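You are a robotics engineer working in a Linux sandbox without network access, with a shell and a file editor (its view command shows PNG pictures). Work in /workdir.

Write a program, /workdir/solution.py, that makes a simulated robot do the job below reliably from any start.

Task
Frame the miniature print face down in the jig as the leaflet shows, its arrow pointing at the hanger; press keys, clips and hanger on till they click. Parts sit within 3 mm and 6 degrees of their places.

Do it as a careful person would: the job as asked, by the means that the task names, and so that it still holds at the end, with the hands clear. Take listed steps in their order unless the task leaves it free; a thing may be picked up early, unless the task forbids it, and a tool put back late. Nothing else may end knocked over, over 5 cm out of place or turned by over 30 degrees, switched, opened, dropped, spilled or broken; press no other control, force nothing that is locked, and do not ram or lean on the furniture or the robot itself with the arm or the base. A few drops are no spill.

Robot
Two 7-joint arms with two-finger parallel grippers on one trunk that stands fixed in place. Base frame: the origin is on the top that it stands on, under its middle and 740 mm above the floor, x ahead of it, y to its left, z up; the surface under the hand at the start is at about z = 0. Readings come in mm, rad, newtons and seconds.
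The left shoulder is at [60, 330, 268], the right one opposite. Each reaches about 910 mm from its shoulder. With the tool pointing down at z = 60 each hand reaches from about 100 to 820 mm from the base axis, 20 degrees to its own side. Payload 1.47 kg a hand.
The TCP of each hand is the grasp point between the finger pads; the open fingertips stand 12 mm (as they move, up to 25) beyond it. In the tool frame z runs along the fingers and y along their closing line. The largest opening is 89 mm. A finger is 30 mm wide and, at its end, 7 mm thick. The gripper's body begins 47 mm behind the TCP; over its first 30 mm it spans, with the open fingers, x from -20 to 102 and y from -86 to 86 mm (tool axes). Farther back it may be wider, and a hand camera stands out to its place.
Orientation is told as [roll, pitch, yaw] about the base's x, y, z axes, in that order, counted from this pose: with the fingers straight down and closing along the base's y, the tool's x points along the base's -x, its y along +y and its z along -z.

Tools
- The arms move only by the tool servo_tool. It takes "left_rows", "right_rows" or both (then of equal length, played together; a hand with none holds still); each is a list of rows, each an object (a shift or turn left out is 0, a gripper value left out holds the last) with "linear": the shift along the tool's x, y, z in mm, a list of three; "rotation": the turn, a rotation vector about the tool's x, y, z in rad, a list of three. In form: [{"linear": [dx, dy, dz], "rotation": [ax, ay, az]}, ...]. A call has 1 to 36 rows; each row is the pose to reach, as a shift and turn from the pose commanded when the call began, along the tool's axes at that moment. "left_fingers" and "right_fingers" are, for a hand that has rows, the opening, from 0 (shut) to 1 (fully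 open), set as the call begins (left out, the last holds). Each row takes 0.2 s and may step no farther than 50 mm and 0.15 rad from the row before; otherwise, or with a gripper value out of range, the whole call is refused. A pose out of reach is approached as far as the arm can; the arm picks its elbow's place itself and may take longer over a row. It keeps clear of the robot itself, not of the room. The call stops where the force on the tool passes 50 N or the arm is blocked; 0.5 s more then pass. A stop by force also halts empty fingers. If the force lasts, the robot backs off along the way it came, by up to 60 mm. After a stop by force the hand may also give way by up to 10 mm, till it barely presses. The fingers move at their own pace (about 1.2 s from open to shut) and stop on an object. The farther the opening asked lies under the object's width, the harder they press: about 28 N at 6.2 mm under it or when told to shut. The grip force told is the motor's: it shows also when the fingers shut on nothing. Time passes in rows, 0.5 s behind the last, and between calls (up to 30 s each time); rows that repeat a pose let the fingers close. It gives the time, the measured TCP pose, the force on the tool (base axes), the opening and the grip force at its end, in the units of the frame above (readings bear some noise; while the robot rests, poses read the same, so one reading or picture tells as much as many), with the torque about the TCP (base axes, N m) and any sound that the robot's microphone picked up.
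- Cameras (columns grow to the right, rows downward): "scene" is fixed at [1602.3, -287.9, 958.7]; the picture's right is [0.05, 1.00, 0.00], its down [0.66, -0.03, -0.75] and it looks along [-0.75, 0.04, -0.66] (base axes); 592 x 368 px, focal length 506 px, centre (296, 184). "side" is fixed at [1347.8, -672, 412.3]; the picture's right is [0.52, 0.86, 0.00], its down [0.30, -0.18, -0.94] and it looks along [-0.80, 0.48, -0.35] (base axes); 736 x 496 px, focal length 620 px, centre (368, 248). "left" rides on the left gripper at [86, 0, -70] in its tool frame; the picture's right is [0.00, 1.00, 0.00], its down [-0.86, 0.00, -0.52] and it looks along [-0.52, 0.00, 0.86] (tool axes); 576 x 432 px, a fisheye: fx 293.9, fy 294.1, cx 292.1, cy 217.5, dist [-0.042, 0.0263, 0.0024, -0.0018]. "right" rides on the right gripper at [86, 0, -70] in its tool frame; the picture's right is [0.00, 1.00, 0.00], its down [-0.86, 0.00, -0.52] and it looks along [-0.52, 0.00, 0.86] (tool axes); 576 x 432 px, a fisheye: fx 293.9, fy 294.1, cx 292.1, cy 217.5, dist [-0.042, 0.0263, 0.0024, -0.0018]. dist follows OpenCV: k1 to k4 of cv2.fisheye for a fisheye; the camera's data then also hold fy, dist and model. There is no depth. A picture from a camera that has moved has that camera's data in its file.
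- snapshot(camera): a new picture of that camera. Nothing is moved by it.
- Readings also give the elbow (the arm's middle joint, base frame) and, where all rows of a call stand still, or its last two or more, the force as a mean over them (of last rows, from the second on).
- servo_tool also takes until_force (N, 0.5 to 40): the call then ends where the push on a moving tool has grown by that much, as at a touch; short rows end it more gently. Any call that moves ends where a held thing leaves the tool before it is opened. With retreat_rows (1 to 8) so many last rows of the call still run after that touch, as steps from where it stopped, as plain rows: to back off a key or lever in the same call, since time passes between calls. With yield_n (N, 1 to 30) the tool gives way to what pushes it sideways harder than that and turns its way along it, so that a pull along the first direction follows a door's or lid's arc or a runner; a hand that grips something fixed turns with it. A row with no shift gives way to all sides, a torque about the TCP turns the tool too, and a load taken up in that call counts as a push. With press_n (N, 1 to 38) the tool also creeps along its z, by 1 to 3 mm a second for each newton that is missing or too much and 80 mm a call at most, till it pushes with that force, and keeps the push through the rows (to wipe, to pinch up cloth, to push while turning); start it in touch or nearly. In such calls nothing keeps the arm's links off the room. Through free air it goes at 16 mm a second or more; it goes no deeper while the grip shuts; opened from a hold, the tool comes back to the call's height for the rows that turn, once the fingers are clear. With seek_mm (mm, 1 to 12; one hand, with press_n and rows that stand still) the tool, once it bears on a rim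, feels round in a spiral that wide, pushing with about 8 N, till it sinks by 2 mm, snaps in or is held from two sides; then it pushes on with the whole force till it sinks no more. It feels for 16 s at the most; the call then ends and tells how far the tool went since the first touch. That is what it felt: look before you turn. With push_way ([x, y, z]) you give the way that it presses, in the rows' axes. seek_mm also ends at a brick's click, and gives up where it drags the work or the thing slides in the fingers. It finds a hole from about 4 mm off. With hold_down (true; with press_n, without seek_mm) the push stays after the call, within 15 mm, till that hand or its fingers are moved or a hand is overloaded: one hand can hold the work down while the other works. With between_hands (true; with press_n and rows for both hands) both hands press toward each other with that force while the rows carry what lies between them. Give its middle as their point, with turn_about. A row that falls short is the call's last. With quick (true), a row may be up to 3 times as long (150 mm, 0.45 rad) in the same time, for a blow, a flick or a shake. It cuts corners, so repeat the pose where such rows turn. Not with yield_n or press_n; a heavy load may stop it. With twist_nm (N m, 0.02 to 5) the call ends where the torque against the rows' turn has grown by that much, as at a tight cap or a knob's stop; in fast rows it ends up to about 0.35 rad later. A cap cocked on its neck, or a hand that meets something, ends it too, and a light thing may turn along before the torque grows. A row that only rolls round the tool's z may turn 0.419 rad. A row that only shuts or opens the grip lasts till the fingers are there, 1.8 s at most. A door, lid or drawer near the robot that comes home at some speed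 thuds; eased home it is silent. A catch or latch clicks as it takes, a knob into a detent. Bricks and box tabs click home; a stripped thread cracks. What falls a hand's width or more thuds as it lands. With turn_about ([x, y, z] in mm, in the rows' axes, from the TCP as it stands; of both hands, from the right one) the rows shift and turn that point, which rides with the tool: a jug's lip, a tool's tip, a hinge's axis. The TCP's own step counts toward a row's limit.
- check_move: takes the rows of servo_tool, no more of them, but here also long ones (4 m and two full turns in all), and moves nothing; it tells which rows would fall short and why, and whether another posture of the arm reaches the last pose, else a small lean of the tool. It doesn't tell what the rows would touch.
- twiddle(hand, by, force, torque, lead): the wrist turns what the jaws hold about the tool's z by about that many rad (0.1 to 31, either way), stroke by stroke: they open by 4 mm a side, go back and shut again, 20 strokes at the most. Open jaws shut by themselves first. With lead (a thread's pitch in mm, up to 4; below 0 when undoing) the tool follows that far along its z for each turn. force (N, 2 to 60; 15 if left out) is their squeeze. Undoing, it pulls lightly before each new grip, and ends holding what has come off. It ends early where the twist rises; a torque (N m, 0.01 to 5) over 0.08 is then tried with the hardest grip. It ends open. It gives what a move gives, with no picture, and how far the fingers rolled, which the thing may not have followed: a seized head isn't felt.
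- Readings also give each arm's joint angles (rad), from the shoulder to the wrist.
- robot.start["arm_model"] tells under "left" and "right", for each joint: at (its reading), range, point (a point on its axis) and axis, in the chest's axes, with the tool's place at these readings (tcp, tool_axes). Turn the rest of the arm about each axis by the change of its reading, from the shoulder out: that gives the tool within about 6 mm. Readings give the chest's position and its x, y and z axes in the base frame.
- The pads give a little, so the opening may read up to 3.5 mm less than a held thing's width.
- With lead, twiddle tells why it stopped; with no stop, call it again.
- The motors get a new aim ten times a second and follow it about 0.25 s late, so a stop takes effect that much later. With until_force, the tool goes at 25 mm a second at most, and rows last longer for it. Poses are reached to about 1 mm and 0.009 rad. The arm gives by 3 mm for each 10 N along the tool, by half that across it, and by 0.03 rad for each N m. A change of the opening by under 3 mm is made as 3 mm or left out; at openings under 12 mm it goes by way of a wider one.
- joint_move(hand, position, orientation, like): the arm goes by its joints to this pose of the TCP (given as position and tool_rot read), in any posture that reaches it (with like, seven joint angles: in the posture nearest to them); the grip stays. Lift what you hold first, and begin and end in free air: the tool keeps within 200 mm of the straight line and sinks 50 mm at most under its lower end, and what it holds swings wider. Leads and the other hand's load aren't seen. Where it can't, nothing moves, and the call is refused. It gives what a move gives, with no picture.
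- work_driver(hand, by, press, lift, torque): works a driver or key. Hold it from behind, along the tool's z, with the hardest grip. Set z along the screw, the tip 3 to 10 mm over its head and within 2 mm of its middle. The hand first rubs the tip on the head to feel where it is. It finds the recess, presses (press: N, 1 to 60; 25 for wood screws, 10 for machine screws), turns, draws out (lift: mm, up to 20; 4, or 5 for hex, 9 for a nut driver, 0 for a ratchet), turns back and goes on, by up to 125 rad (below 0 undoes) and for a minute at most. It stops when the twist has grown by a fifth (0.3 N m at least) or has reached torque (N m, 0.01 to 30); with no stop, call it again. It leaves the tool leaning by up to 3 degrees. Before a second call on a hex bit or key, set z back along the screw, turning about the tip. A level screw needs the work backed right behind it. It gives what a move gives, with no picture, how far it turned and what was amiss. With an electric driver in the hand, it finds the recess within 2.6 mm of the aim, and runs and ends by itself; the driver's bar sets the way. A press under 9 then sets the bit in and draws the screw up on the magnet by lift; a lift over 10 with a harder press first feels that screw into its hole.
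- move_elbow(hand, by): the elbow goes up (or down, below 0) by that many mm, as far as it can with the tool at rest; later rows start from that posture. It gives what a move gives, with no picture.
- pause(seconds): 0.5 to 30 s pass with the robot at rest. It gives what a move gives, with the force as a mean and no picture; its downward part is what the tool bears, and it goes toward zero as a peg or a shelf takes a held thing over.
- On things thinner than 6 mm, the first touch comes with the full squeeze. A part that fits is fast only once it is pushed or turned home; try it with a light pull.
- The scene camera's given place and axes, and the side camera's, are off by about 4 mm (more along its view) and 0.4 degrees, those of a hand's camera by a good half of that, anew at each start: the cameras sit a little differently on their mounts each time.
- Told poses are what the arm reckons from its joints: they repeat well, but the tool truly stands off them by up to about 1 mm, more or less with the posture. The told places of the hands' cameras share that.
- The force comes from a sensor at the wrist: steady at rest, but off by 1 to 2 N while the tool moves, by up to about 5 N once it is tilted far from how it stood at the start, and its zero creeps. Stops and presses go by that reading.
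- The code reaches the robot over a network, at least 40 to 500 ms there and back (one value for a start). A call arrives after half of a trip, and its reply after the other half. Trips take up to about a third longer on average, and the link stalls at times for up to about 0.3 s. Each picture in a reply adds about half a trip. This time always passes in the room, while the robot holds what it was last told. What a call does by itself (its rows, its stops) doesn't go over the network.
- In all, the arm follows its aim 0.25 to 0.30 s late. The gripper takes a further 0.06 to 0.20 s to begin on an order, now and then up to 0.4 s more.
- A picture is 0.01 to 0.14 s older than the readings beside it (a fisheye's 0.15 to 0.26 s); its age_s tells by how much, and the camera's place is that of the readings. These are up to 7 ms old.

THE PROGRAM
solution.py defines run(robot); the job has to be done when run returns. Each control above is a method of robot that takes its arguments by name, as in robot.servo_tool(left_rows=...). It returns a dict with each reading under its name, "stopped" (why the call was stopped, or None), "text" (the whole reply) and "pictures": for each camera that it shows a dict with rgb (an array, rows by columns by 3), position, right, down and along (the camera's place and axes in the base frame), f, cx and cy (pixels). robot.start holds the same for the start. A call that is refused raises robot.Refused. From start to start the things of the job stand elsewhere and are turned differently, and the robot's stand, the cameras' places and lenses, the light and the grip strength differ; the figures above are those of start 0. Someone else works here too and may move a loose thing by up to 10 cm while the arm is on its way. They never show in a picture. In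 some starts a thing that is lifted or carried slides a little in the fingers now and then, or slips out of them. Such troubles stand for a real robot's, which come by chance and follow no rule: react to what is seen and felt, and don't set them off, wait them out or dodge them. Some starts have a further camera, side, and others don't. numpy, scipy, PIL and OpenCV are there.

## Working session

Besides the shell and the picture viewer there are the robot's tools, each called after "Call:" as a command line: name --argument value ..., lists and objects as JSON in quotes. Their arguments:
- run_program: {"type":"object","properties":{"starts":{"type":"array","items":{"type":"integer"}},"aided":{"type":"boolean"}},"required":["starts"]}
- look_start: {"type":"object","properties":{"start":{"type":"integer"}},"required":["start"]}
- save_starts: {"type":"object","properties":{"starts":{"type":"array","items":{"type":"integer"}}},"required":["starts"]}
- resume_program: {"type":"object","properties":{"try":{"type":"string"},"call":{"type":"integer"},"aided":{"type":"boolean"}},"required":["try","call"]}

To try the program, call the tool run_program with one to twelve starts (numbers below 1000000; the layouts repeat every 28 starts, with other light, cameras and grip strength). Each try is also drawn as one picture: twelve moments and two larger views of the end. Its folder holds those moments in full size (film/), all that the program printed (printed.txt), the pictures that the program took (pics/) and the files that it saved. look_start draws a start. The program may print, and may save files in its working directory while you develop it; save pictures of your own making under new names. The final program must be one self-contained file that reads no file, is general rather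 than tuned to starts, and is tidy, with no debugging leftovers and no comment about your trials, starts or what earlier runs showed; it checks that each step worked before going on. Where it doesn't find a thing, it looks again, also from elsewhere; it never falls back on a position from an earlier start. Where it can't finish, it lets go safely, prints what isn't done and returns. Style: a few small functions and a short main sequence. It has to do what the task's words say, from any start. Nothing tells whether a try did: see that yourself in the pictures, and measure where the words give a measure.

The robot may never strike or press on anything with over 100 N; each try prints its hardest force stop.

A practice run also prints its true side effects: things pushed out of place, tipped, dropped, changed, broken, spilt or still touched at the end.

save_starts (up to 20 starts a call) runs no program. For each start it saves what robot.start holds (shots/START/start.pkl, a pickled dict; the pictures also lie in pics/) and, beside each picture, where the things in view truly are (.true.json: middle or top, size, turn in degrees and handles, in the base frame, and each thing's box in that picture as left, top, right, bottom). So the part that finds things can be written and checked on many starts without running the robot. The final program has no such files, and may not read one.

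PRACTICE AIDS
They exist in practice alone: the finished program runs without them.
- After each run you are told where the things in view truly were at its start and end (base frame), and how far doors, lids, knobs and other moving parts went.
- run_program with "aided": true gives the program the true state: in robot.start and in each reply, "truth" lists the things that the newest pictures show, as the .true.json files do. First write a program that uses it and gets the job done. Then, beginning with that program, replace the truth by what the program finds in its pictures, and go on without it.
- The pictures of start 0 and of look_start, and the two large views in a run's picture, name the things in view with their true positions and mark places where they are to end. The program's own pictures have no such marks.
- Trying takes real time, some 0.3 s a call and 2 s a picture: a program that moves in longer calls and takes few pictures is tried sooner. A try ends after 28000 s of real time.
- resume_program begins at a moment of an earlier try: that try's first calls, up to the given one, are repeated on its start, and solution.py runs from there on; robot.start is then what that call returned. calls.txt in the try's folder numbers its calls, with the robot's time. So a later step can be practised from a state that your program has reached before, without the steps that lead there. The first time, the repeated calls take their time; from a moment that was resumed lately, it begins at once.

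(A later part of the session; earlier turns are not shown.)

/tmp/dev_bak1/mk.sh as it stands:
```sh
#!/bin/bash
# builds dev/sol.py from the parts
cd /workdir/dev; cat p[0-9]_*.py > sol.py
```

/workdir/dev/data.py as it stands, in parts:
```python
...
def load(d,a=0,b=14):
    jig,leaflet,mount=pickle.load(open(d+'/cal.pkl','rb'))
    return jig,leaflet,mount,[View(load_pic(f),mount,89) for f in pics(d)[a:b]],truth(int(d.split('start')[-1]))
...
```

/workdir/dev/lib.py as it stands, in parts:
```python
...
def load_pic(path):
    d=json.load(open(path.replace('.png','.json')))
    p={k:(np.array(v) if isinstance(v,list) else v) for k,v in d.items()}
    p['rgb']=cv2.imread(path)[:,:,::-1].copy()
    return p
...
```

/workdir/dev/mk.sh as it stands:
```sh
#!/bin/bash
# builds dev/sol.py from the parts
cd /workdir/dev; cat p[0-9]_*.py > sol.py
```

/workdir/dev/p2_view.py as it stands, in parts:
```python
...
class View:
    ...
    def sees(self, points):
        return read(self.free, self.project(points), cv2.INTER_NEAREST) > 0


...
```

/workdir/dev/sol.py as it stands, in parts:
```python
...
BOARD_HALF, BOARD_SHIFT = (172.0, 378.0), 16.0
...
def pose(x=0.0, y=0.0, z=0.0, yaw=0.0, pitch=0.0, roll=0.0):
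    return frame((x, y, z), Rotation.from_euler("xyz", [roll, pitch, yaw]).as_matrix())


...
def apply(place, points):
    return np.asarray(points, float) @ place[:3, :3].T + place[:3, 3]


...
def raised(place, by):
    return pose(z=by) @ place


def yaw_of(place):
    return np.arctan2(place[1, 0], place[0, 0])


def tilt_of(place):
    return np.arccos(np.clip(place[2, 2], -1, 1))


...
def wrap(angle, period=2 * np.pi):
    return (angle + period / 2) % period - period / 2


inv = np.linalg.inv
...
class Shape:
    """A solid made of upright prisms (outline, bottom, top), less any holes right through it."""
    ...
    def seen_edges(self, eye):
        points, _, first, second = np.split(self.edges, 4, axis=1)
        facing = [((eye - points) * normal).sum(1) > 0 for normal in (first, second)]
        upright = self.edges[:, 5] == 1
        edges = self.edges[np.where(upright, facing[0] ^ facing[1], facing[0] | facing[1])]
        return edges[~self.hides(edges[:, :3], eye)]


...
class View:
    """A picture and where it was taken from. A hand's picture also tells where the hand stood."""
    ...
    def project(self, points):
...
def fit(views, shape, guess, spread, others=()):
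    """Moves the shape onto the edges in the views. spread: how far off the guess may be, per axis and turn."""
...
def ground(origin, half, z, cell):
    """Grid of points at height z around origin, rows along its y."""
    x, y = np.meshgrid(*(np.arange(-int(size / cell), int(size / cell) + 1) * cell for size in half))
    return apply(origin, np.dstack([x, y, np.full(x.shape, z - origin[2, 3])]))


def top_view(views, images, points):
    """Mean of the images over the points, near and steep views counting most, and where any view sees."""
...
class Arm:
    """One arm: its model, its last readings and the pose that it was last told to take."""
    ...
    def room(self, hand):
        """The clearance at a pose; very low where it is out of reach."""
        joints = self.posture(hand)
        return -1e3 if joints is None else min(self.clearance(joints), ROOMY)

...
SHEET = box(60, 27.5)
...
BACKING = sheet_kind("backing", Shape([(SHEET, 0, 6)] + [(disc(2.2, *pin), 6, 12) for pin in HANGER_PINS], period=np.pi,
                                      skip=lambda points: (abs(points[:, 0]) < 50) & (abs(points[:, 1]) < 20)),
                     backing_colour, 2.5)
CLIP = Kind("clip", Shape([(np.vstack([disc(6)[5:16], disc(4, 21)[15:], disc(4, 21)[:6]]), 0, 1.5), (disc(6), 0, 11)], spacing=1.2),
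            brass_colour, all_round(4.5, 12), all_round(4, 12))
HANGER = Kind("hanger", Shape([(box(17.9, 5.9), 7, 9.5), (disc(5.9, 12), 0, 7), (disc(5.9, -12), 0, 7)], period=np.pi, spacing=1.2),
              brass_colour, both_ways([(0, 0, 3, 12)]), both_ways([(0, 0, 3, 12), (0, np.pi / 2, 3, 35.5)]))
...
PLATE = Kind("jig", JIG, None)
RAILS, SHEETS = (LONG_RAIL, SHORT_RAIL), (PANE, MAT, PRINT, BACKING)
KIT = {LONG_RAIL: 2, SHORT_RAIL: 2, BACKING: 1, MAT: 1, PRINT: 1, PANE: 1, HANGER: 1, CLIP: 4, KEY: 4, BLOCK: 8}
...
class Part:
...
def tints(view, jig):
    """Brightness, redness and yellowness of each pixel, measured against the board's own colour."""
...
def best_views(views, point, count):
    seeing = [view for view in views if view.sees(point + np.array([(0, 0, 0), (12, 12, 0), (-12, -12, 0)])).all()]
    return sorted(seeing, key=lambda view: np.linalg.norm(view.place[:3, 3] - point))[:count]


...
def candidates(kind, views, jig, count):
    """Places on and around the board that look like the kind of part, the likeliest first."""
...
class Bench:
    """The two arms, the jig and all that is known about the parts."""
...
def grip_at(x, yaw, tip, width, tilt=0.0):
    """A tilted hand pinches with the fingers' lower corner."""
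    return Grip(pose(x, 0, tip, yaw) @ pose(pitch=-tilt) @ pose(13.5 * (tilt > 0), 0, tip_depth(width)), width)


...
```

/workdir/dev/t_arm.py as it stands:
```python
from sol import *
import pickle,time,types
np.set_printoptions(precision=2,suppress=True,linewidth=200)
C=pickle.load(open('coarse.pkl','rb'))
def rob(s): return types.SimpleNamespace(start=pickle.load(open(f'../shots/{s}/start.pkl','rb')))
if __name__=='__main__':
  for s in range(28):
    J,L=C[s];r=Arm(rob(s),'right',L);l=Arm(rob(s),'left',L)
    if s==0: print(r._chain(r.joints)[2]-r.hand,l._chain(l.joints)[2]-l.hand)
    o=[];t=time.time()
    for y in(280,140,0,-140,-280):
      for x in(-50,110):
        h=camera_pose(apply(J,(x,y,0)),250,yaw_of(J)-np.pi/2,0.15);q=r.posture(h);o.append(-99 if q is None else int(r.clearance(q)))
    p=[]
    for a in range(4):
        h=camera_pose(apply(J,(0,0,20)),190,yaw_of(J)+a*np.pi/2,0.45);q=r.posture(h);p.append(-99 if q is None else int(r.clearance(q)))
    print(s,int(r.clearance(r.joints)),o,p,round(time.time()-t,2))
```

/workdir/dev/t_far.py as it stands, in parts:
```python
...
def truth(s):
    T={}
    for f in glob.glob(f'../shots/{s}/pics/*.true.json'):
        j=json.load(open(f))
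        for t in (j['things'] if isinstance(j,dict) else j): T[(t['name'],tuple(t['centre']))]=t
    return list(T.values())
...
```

View /tmp/a.png

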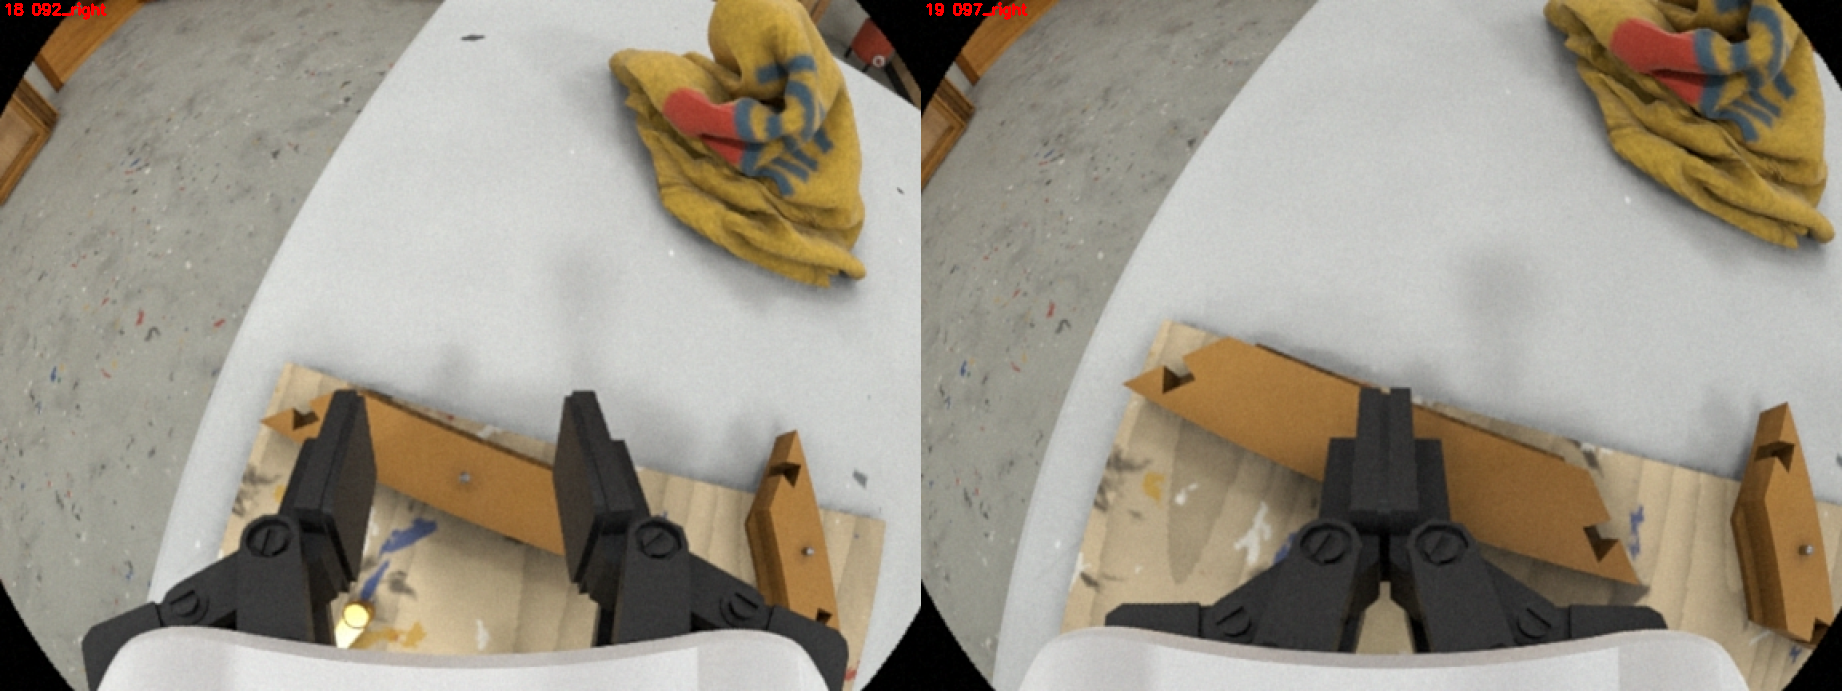

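```bash
cd /workdir/dev; cat t_far.py data.py; cat t_survey.py
```

```text
from t_arm import *
import json,glob
def truth(s):
    T={}
    for f in glob.glob(f'../shots/{s}/pics/*.true.json'):
        j=json.load(open(f))
        for t in (j['things'] if isinstance(j,dict) else j): T[(t['name'],tuple(t['centre']))]=t
    return list(T.values())
if __name__=='__main__':
  for s in range(28):
    J,L=C[s];r=Arm(rob(s),'right',L);o=[]
    for t in truth(s):
        p=np.array(t['centre'],float);d=p[:2]-r.shoulder[:2];D=np.hypot(*d)
        best=[]
        for tilt in (0,.25,.5,.7,.9):
            h=pose(p[0],p[1],12,np.arctan2(d[1],d[0]))@pose(pitch=-tilt)@pose(12*(tilt>0),0,25);c=-99,0
            for tw in (0,-.5,-1,-1.5,.5,1):
                q=r.posture(h,(tw,))
                if q is not None: c=max(c,(int(r.clearance(q)),tw))
            best.append(c)
            if c[0]>=15: break
        if best[0][0]<15:
            k=max(range(len(best)),key=lambda i:best[i]);o.append('%s%d:%d(t%d,%.1f)'%(t['name'].split()[-1][0],D,best[k][0],k,best[k][1]))
    print(s,apply(L,leaflet_points(210.,310.))[:2].round(),' '.join(o))
from sol import *
from lib import load_pic,save
import pickle,glob,json,time
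np.set_printoptions(precision=2,suppress=True,linewidth=200)
def pics(d,cam='right'):
    return [f for f in sorted(glob.glob(d+'/pics/*_%s.png'%cam),key=lambda f:int(f.split('/')[-1].split('_')[0])) if '/000_' not in f]
def truth(s):
    T={}
    for f in glob.glob(f'/workdir/shots/{s%28}/pics/*.true.json'):
        for t in json.load(open(f))['things']: T[(t['name'],tuple(t['centre']))]=t
    return list(T.values())
def load(d,a=0,b=14):
    jig,leaflet,mount=pickle.load(open(d+'/cal.pkl','rb'))
    return jig,leaflet,mount,[View(load_pic(f),mount,89) for f in pics(d)[a:b]],truth(int(d.split('start')[-1]))
RUNS=sorted(glob.glob('/workdir/runs/008_*'))
from data import *
import sys
def listing(views,jig):
    b=Bench.__new__(Bench);b.jig=jig;b.fitted=[Part(PLATE,jig)];b.loose=[]
    for kind,count in KIT.items():
        found=candidates(kind,views,jig,jig@pose(BOARD_SHIFT),np.add(BOARD_HALF,50),count+5);rej=[]
        for part in found:
            if count and part.score>0.3 and all(overlap(part,o)<0.3 for o in b.around(part)): b.loose.append(part);count-=1
            elif all(overlap(part,o)<0.3 for o in b.around(part)): rej.append(part)
        print('  %s'%kind.name[:7],' '.join('%.2f*%.2f'%p.info for p in b.loose if p.kind is kind),'|',' '.join('%.2f*%.2f'%p.info for p in rej[:1]),end=';')
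    print();return b
if __name__=='__main__':
  for d in RUNS:
    jig,leaflet,mount,views,T=load(d,4,14);t=time.time();print(d[-7:],end='');b=listing(views,jig)
    pickle.dump([(p.kind.name,p.place) for p in b.loose],open(d+'/loose.pkl','wb'))
    for p in b.loose:
        if p.kind in SHEETS: print('     ',p.kind.name,(inv(jig)@p.place)[:3,3],round(np.degrees(tilt_of(p.place)),1),end='')
    print(round(time.time()-t))
```

```bash
cd /workdir/dev; sh mk.sh; cat t_arm.py | head -20; cat > t_rail.py <<'EOF'
from t_far import *
for s in range(28):
    J,L=C[s];r=Arm(rob(s),'right',L);o=[]
    for t in truth(s):
        if 'rail' not in t['name']: continue
        p=np.array(t['centre'],float);d=p[:2]-r.shoulder[:2];D=np.hypot(*d)
        yaw=np.radians(t['turn'] if 'turn' in t else t['yaw_deg']);P=pose(p[0],p[1],9,yaw);long='long' in t['name']
        if min(r.room(P@grip_at(0,y,9.5,30).hand) for y in (0,))>15 or r.room(P@grip_at(0,np.pi,9.5,30).hand)>15: continue
        out=np.arctan2(d[1],d[0]);best=(-999,)
        for x in ((0,30,-30,55,-55) if long else (0,22,-22)):
            for y in (0,np.pi):
                for tilt in (0,.3,.5,.7,.9):
                    if tilt and abs(wrap(yaw+y-out))>1.5: continue
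                    h=P@grip_at(x,y,7,30,tilt).hand;c=min(r.room(h),r.room(raised(h,50)))
                    if c>best[0]+1: best=(round(c),x,tilt)
        o.append('%s D%d turn%.1f %s'%(t['name'][:5],D,abs(wrap(yaw-out,np.pi)),best))
    print(s,o)
EOF
python3 - <<'EOF'
import json,glob
print(json.load(open(glob.glob('/workdir/shots/0/pics/*scene.true.json')[0]))['things'][0])
EOF
```

```text
from sol import *
import pickle,time,types
np.set_printoptions(precision=2,suppress=True,linewidth=200)
C=pickle.load(open('coarse.pkl','rb'))
def rob(s): return types.SimpleNamespace(start=pickle.load(open(f'../shots/{s}/start.pkl','rb')))
if __name__=='__main__':
  for s in range(28):
    J,L=C[s];r=Arm(rob(s),'right',L);l=Arm(rob(s),'left',L)
    if s==0: print(r._chain(r.joints)[2]-r.hand,l._chain(l.joints)[2]-l.hand)
    o=[];t=time.time()
    for y in(280,140,0,-140,-280):
      for x in(-50,110):
        h=camera_pose(apply(J,(x,y,0)),250,yaw_of(J)-np.pi/2,0.15);q=r.posture(h);o.append(-99 if q is None else int(r.clearance(q)))
    p=[]
    for a in range(4):
        h=camera_pose(apply(J,(0,0,20)),190,yaw_of(J)+a*np.pi/2,0.45);q=r.posture(h);p.append(-99 if q is None else int(r.clearance(q)))
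    print(s,int(r.clearance(r.joints)),o,p,round(time.time()-t,2))
{'name': 'short frame rail', 'centre': [723.0, -551.0, 21.0], 'size': [116.0, 35.0, 24.0], 'yaw': 32.0, 'tilt': 0, 'foot_top_z': [9.0, 33.0], 'box': [159, 223, 186, 256]}
```

```bash
cd /workdir/dev; sed -i "s/t\['turn'\] if 'turn' in t else t\['yaw_deg'\]/t['yaw']/" t_rail.py; python3 t_rail.py; python3 - <<'EOF'
from t_far import *
for s in (24,13,3):
    for t in truth(s):
        if t['name'] in('backing board','brass clip','butterfly key','clear pane'): print(s,t)
EOF
```

```text
0 []
1 ['short D689 turn1.1 (17, -22, 0.5)']
2 ['short D711 turn1.0 (-999,)', 'long  D731 turn0.5 (25, 0, 0.7)']
3 ['short D732 turn0.9 (25, 0, 0.3)']
4 ['short D701 turn0.1 (25, 0, 0.7)']
5 ['short D725 turn0.0 (11, 22, 0.9)', 'long  D679 turn0.7 (25, 0, 0.7)']
6 []
7 []
8 ['short D722 turn0.9 (25, 0, 0.3)', 'long  D805 turn0.5 (25, 0, 0.5)']
9 []
10 []
11 ['short D728 turn0.5 (20, 22, 0.9)', 'long  D679 turn0.7 (24, 0, 0.5)']
12 ['short D701 turn1.1 (25, 0, 0.5)']
13 ['short D707 turn0.1 (24, 0, 0.7)', 'long  D794 turn0.8 (-4, 55, 0.7)']
14 []
15 []
16 ['short D695 turn0.3 (25, 0, 0.5)', 'long  D748 turn0.6 (25, 0, 0.5)']
17 ['short D693 turn0.3 (25, 0, 0.7)', 'long  D679 turn0.7 (25, 0, 0.3)']
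18 ['short D676 turn1.1 (11, 0, 0.3)']
19 ['short D696 turn0.7 (8, -22, 0.5)', 'long  D692 turn0.9 (24, 0, 0.7)']
20 ['short D717 turn0.1 (25, 0, 0.5)']
21 ['long  D761 turn0.8 (25, 0, 0.5)']
22 []
23 ['long  D771 turn0.8 (25, 0, 0.5)']
24 []
25 []
26 []
27 ['short D719 turn0.2 (16, 22, 0.5)', 'long  D679 turn0.7 (25, 0, 0.5)']
24 {'name': 'clear pane', 'centre': [580.0, -424.0, 18.0], 'size': [55.0, 120.0, 2.0], 'yaw': 135.0, 'tilt': 0, 'foot_top_z': [17.0, 19.0], 'box': [39, 180, 91, 244]}
24 {'name': 'backing board', 'centre': [301.0, -145.0, 23.0], 'size': [55.0, 120.0, 12.0], 'yaw': 135.0, 'tilt': 0, 'foot_top_z': [17.0, 29.0], 'box': [115, -46, 241, 69]}
24 {'name': 'butterfly key', 'centre': [836.0, -383.0, 16.0], 'size': [22.0, 22.0, 14.0], 'yaw': -41.0, 'tilt': 0, 'foot_top_z': [9.0, 23.0], 'box': [118, 309, 129, 321]}
24 {'name': 'butterfly key', 'centre': [844.0, -325.0, 16.0], 'size': [22.0, 22.0, 14.0], 'yaw': -21.0, 'tilt': 0, 'foot_top_z': [9.0, 23.0]}
24 {'name': 'butterfly key', 'centre': [690.0, -201.0, 16.0], 'size': [22.0, 22.0, 14.0], 'yaw': 58.0, 'tilt': 0, 'foot_top_z': [9.0, 23.0], 'box': [175, 263, 188, 273]}
24 {'name': 'butterfly key', 'centre': [629.0, -150.0, 16.0], 'size': [22.0, 22.0, 14.0], 'yaw': 121.0, 'tilt': 0, 'foot_top_z': [9.0, 23.0], 'box': [198, 233, 208, 249]}
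24 {'name': 'brass clip', 'centre': [535.0, -101.0, 15.0], 'size': [12.0, 31.0, 12.0], 'yaw': 70.0, 'tilt': 0, 'foot_top_z': [9.0, 21.0], 'box': [221, 171, 233, 196]}
24 {'name': 'brass clip', 'centre': [878.0, -396.0, 15.0], 'size': [12.0, 31.0, 12.0], 'yaw': -88.0, 'tilt': 0, 'foot_top_z': [9.0, 21.0], 'box': [121, 319, 130, 329]}
24 {'name': 'brass clip', 'centre': [583.0, -116.0, 15.0], 'size': [12.0, 31.0, 12.0], 'yaw': -94.0, 'tilt': 0, 'foot_top_z': [9.0, 21.0], 'box': [215, 203, 225, 223]}
24 {'name': 'brass clip', 'centre': [304.0, -32.0, 15.0], 'size': [12.0, 31.0, 12.0], 'yaw': 12.0, 'tilt': 0, 'foot_top_z': [9.0, 21.0], 'box': [262, -2, 290, 10]}
13 {'name': 'clear pane', 'centre': [580.0, -424.0, 18.0], 'size': [55.0, 120.0, 2.0], 'yaw': 135.0, 'tilt': 0, 'foot_top_z': [17.0, 19.0], 'box': [18, 190, 66, 253]}
13 {'name': 'backing board', 'centre': [392.0, -224.0, 23.0], 'size': [55.0, 120.0, 12.0], 'yaw': 130.0, 'tilt': 15, 'foot_top_z': [9.0, 37.0], 'box': [47, 31, 147, 152]}
13 {'name': 'butterfly key', 'centre': [818.0, -324.0, 16.0], 'size': [22.0, 22.0, 14.0], 'yaw': 97.0, 'tilt': 0, 'foot_top_z': [9.0, 23.0], 'box': [117, 315, 128, 327]}
13 {'name': 'butterfly key', 'centre': [752.0, -326.0, 16.0], 'size': [22.0, 22.0, 14.0], 'yaw': 74.0, 'tilt': 0, 'foot_top_z': [9.0, 23.0], 'box': [104, 293, 116, 307]}
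13 {'name': 'butterfly key', 'centre': [389.0, 120.0, 16.0], 'size': [22.0, 22.0, 14.0], 'yaw': 80.0, 'tilt': 0, 'foot_top_z': [9.0, 23.0], 'box': [371, 66, 396, 87]}
13 {'name': 'butterfly key', 'centre': [577.0, -109.0, 16.0], 'size': [22.0, 22.0, 14.0], 'yaw': 88.0, 'tilt': 0, 'foot_top_z': [9.0, 23.0], 'box': [184, 215, 202, 233]}
13 {'name': 'brass clip', 'centre': [634.0, -312.0, 15.0], 'size': [12.0, 31.0, 12.0], 'yaw': 41.0, 'tilt': 0, 'foot_top_z': [9.0, 21.0], 'box': [87, 243, 99, 258]}
13 {'name': 'brass clip', 'centre': [808.0, -371.0, 15.0], 'size': [12.0, 31.0, 12.0], 'yaw': 29.0, 'tilt': 0, 'foot_top_z': [9.0, 21.0], 'box': [98, 309, 110, 321]}
13 {'name': 'brass clip', 'centre': [313.0, -133.0, 15.0], 'size': [12.0, 31.0, 12.0], 'yaw': -134.0, 'tilt': 0, 'foot_top_z': [9.0, 21.0], 'box': [141, 4, 165, 32]}
13 {'name': 'brass clip', 'centre': [523.0, -1.0, 15.0], 'size': [12.0, 31.0, 12.0], 'yaw': -77.0, 'tilt': 0, 'foot_top_z': [9.0, 21.0], 'box': [263, 172, 278, 195]}
3 {'name': 'clear pane', 'centre': [580.0, -424.0, 18.0], 'size': [55.0, 120.0, 2.0], 'yaw': 135.0, 'tilt': 0, 'foot_top_z': [17.0, 19.0], 'box': [4, 200, 53, 263]}
3 {'name': 'backing board', 'centre': [327.0, -167.0, 24.0], 'size': [55.0, 120.0, 12.0], 'yaw': -162.0, 'tilt': 1, 'foot_top_z': [17.0, 32.0], 'box': [43, -20, 168, 95]}
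3 {'name': 'butterfly key', 'centre': [683.0, -566.0, 16.0], 'size': [22.0, 22.0, 14.0], 'yaw': 84.0, 'tilt': 0, 'foot_top_z': [9.0, 23.0], 'box': [7, 265, 16, 278]}
3 {'name': 'butterfly key', 'centre': [876.0, -437.0, 16.0], 'size': [22.0, 22.0, 14.0], 'yaw': 97.0, 'tilt': 0, 'foot_top_z': [9.0, 23.0], 'box': [81, 334, 91, 346]}
3 {'name': 'butterfly key', 'centre': [460.0, 2.0, 16.0], 'size': [22.0, 22.0, 14.0], 'yaw': 19.0, 'tilt': 0, 'foot_top_z': [9.0, 23.0], 'box': [248, 132, 272, 153]}
3 {'name': 'butterfly key', 'centre': [670.0, -181.0, 16.0], 'size': [22.0, 22.0, 14.0], 'yaw': -9.0, 'tilt': 0, 'foot_top_z': [9.0, 23.0], 'box': [141, 277, 153, 290]}
3 {'name': 'brass clip', 'centre': [693.0, -407.0, 15.0], 'size': [12.0, 31.0, 12.0], 'yaw': -178.0, 'tilt': 0, 'foot_top_z': [9.0, 21.0], 'box': [53, 278, 65, 288]}
3 {'name': 'brass clip', 'centre': [799.0, -342.0, 15.0], 'size': [12.0, 31.0, 12.0], 'yaw': -84.0, 'tilt': 0, 'foot_top_z': [9.0, 21.0], 'box': [97, 317, 109, 329]}
3 {'name': 'brass clip', 'centre': [392.0, -111.0, 15.0], 'size': [12.0, 31.0, 12.0], 'yaw': -89.0, 'tilt': 0, 'foot_top_z': [9.0, 21.0], 'box': [140, 70, 162, 102]}
3 {'name': 'brass clip', 'centre': [440.0, 80.0, 15.0], 'size': [12.0, 31.0, 12.0], 'yaw': -137.0, 'tilt': 0, 'foot_top_z': [9.0, 21.0], 'box': [325, 109, 353, 133]}
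```

```bash
cd /workdir/dev; cat > data.py <<'EOF'
from sol import *
from lib import load_pic,save
import pickle,glob,json,time,sys
np.set_printoptions(precision=2,suppress=True,linewidth=200)
S=np.array([1,1,1,57.3,57.3,57.3])
def rundir(p): return sorted(glob.glob('/workdir/runs/%s*'%p))[-1]
def pics(d,cam='right'):
    return [f for f in sorted(glob.glob(d+'/pics/*_%s.png'%cam),key=lambda f:int(f.split('/')[-1].split('_')[0])) if '/000_' not in f]
def truth(s):
    T={}
    for f in glob.glob(f'/workdir/shots/{s%28}/pics/*.true.json'):
        for t in json.load(open(f))['things']: T[(t['name'],tuple(t['centre']))]=t
    return list(T.values())
K={k.name:k for k in list(KIT)+[PLATE]}
def state(d,n=0):
    st=pickle.load(open(d+'/s%d.pkl'%n,'rb'));b=Bench.__new__(Bench);b.jig=st['jig']
    b.loose=[Part(K[n],p) for n,p in st['loose']];b.fitted=[Part(K[n],p) for n,p in st['fitted']];b.st=st;return b
def view(d,b,f,opening=89,side='right'):
    a=b.st['arms'][side];return View(load_pic(f),a['mount'],opening,np.mean(a['offsets'],0))
def load(p,a=4,z=14):
    d=rundir(p)
    if glob.glob(d+'/cal.pkl'):
        jig,leaflet,mount=pickle.load(open(d+'/cal.pkl','rb'));b=Bench.__new__(Bench);b.jig=jig;b.loose=[];b.fitted=[Part(PLATE,jig)]
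        return b,[View(load_pic(f),mount,89) for f in pics(d)[a:z]]
    b=state(d);return b,[view(d,b,f) for f in pics(d)[a:z]]
def draw(v,shape,place,im=None,k=3,col=(255,0,0)):
    if im is None: im=cv2.resize(v.rgb.astype(np.uint8),None,fx=k,fy=k,interpolation=cv2.INTER_CUBIC)
    e=shape.seen_edges(apply(inv(place),v.place[:3,3]))
    for p in v.project(apply(place,e[:,:3])): cv2.circle(im,tuple(int(x) for x in (p+.5)*k),1,col,-1)
    return im
def crop(v,im,point,r,k=3):
    c=(v.project(np.array([point]))[0]*k).astype(int);return cv2.getRectSubPix(im,(2*r,2*r),(float(c[0]),float(c[1])))
def show(ims,cols=4):
    while len(ims)%cols: ims.append(ims[0]*0)
    cv2.imwrite('/tmp/a.png',np.vstack([np.hstack(ims[i:i+cols]) for i in range(0,len(ims),cols)])[...,::-1])
EOF
cat > /tmp/t.py <<'EOF'
from data import *
b,V=load('018_start24')
for p in b.loose:
    if p.kind in SHEETS: print(p.kind.name,p.place[:3,3],tilt_of(p.place)*57)
B=[p for p in b.loose if p.kind is BACKING][0]
for th in (5,6,7,8,9):
    sh=Shape([(SHEET,0,th)],period=np.pi);P=B.place.copy();P=pose(P[0,3],P[1,3],17,yaw_of(P))
    f=fit(best_views(V,P[:3,3],5),sh,P,(2,2,0,0,0,.02));print(th,f.support,f.count)
for c in candidates(HANGER,V,b.jig,8): print('hanger',(inv(b.jig)@c.place)[:3,3],c.info)
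for c in candidates(CLIP,V,b.jig,10): print('clip',(inv(b.jig)@c.place)[:3,3],c.info)
pts=ground(b.jig@pose(BOARD_SHIFT),np.add(BOARD_HALF,30),14,0.5)
im=np.dstack([top_view(V,[v.rgb[...,k] for v in V],pts)[0] for k in range(3)])
cv2.imwrite('/tmp/a.png',np.transpose(im,(1,0,2))[...,::-1])
EOF
PYTHONPATH=. python3 /tmp/t.py
```

```text
Traceback (most recent call last):
  File "/tmp/t.py", line 1, in <module>
    from data import *
  File "/workdir/dev/data.py", line 1, in <module>
    from sol import *
  File "/workdir/dev/sol.py", line 9, in <module>
    import cv2
ModuleNotFoundError: No module named 'cv2'
```

View /tmp/a.png

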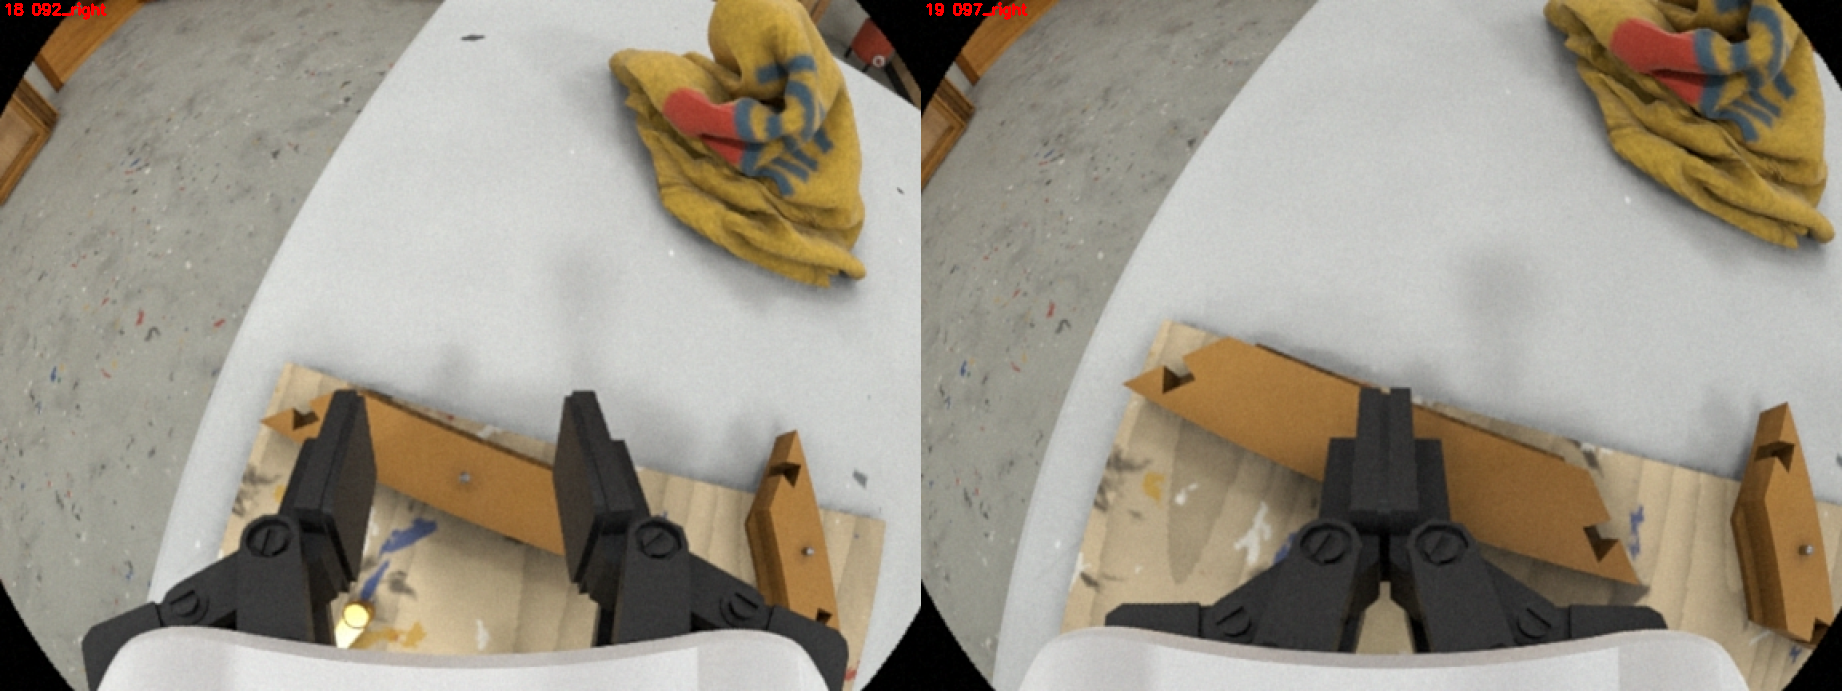

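```bash
cd /workdir/dev; cp /tmp/t.py t.py; python3 t.py
```

```text
backing [ 301.13 -144.6    18.01] 8.493661880493164e-07
mat [ 647.1  -491.26   17.45] 0.0
print [ 368.14 -211.74   17.29] 0.0
pane [ 580.25 -424.04   16.75] 0.7641070195004593
5 0.6715519 1108
6 0.8117974 1113
7 0.84248096 1111
8 0.8067651 1119
9 0.7054379 1119
clip [ 144.69 -334.58    0.31] (0.6956753730773926, np.float32(0.8866075))
clip [121.25 102.19   0.03] (0.6645658612251282, np.float32(0.89772725))
clip [ -2.9  315.45  -0.13] (0.4546685814857483, np.float32(0.8975118))
clip [134.49  72.21   0.19] (0.4544702172279358, np.float32(0.833222))
clip [ 160.26 -345.92    0.1 ] (0.6494019627571106, np.float32(0.55160487))
clip [114.97 120.07  -0.21] (0.6065736413002014, np.float32(0.5840902))[ WARN:0@8.967] global loadsave.cpp:1063 imwrite_ Unsupported depth image for selected encoder is fallbacked to CV_8U.
```

View /tmp/a.png

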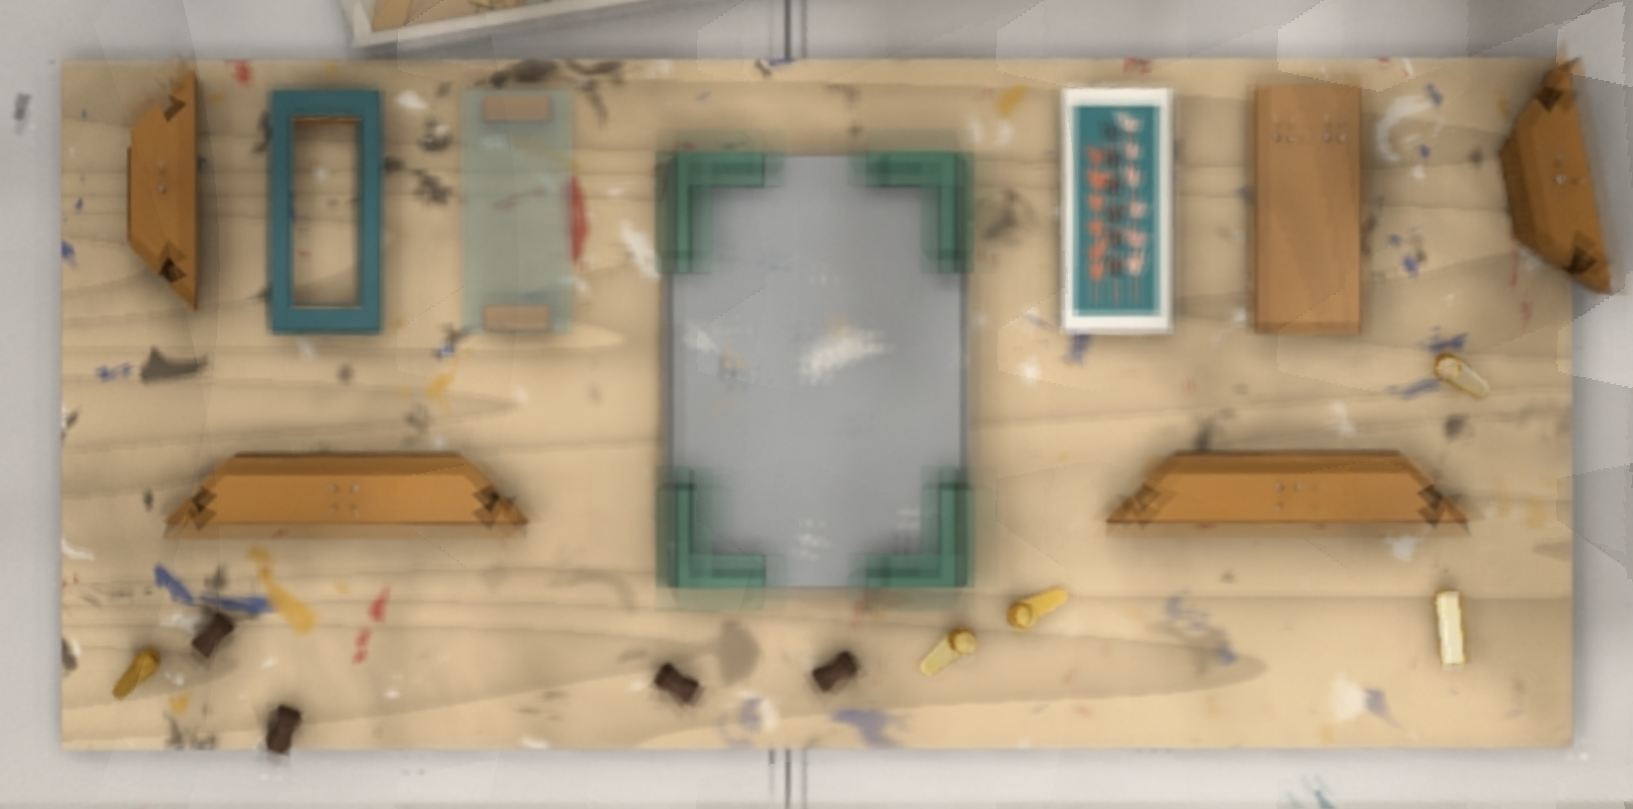

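```bash
cd /workdir/dev; cat > t.py <<'EOF'
from data import *
b,V=load('018_start24')
for name,P in (('hanger',apply(b.jig,(112,315,9))),('clip',apply(b.jig,(0,322,2))),('white',apply(b.jig,(148,265,0)))):
    pts=ground(b.jig@pose(BOARD_SHIFT),np.add(BOARD_HALF,30),14,0.5)
    for v in V:
        if v.sees(P[None]).all():
            t=tints(v,b.jig);px=v.project(P[None])[0].round().astype(int);print(name,t[:,px[1],px[0]],v.rgb[px[1],px[0]])
EOF
python3 t.py
```

```text
hanger [ 0.22 -0.07  0.26] [255. 240. 147.]
hanger [ 0.53 -0.17 -0.17] [254. 250. 243.]
hanger [-0.45  0.13  0.64] [158. 119.  45.]
clip [-0.43  0.13  0.65] [164. 123.  47.]
clip [ 0.18 -0.06 -0.08] [197. 180. 152.]
clip [-0.87  0.14  0.81] [98. 67. 18.]
clip [-0.63  0.16  0.63] [133.  98.  37.]
white [ 0.15 -0.01  0.  ] [217. 190. 153.]
white [ 0.17 -0.02  0.  ] [228. 202. 162.]
white [ 0.29 -0.08  0.01] [228. 203. 162.]
white [ 0.24 -0.01 -0.01] [233. 206. 165.]
white [ 0.16 -0.01  0.  ] [222. 195. 155.]
```

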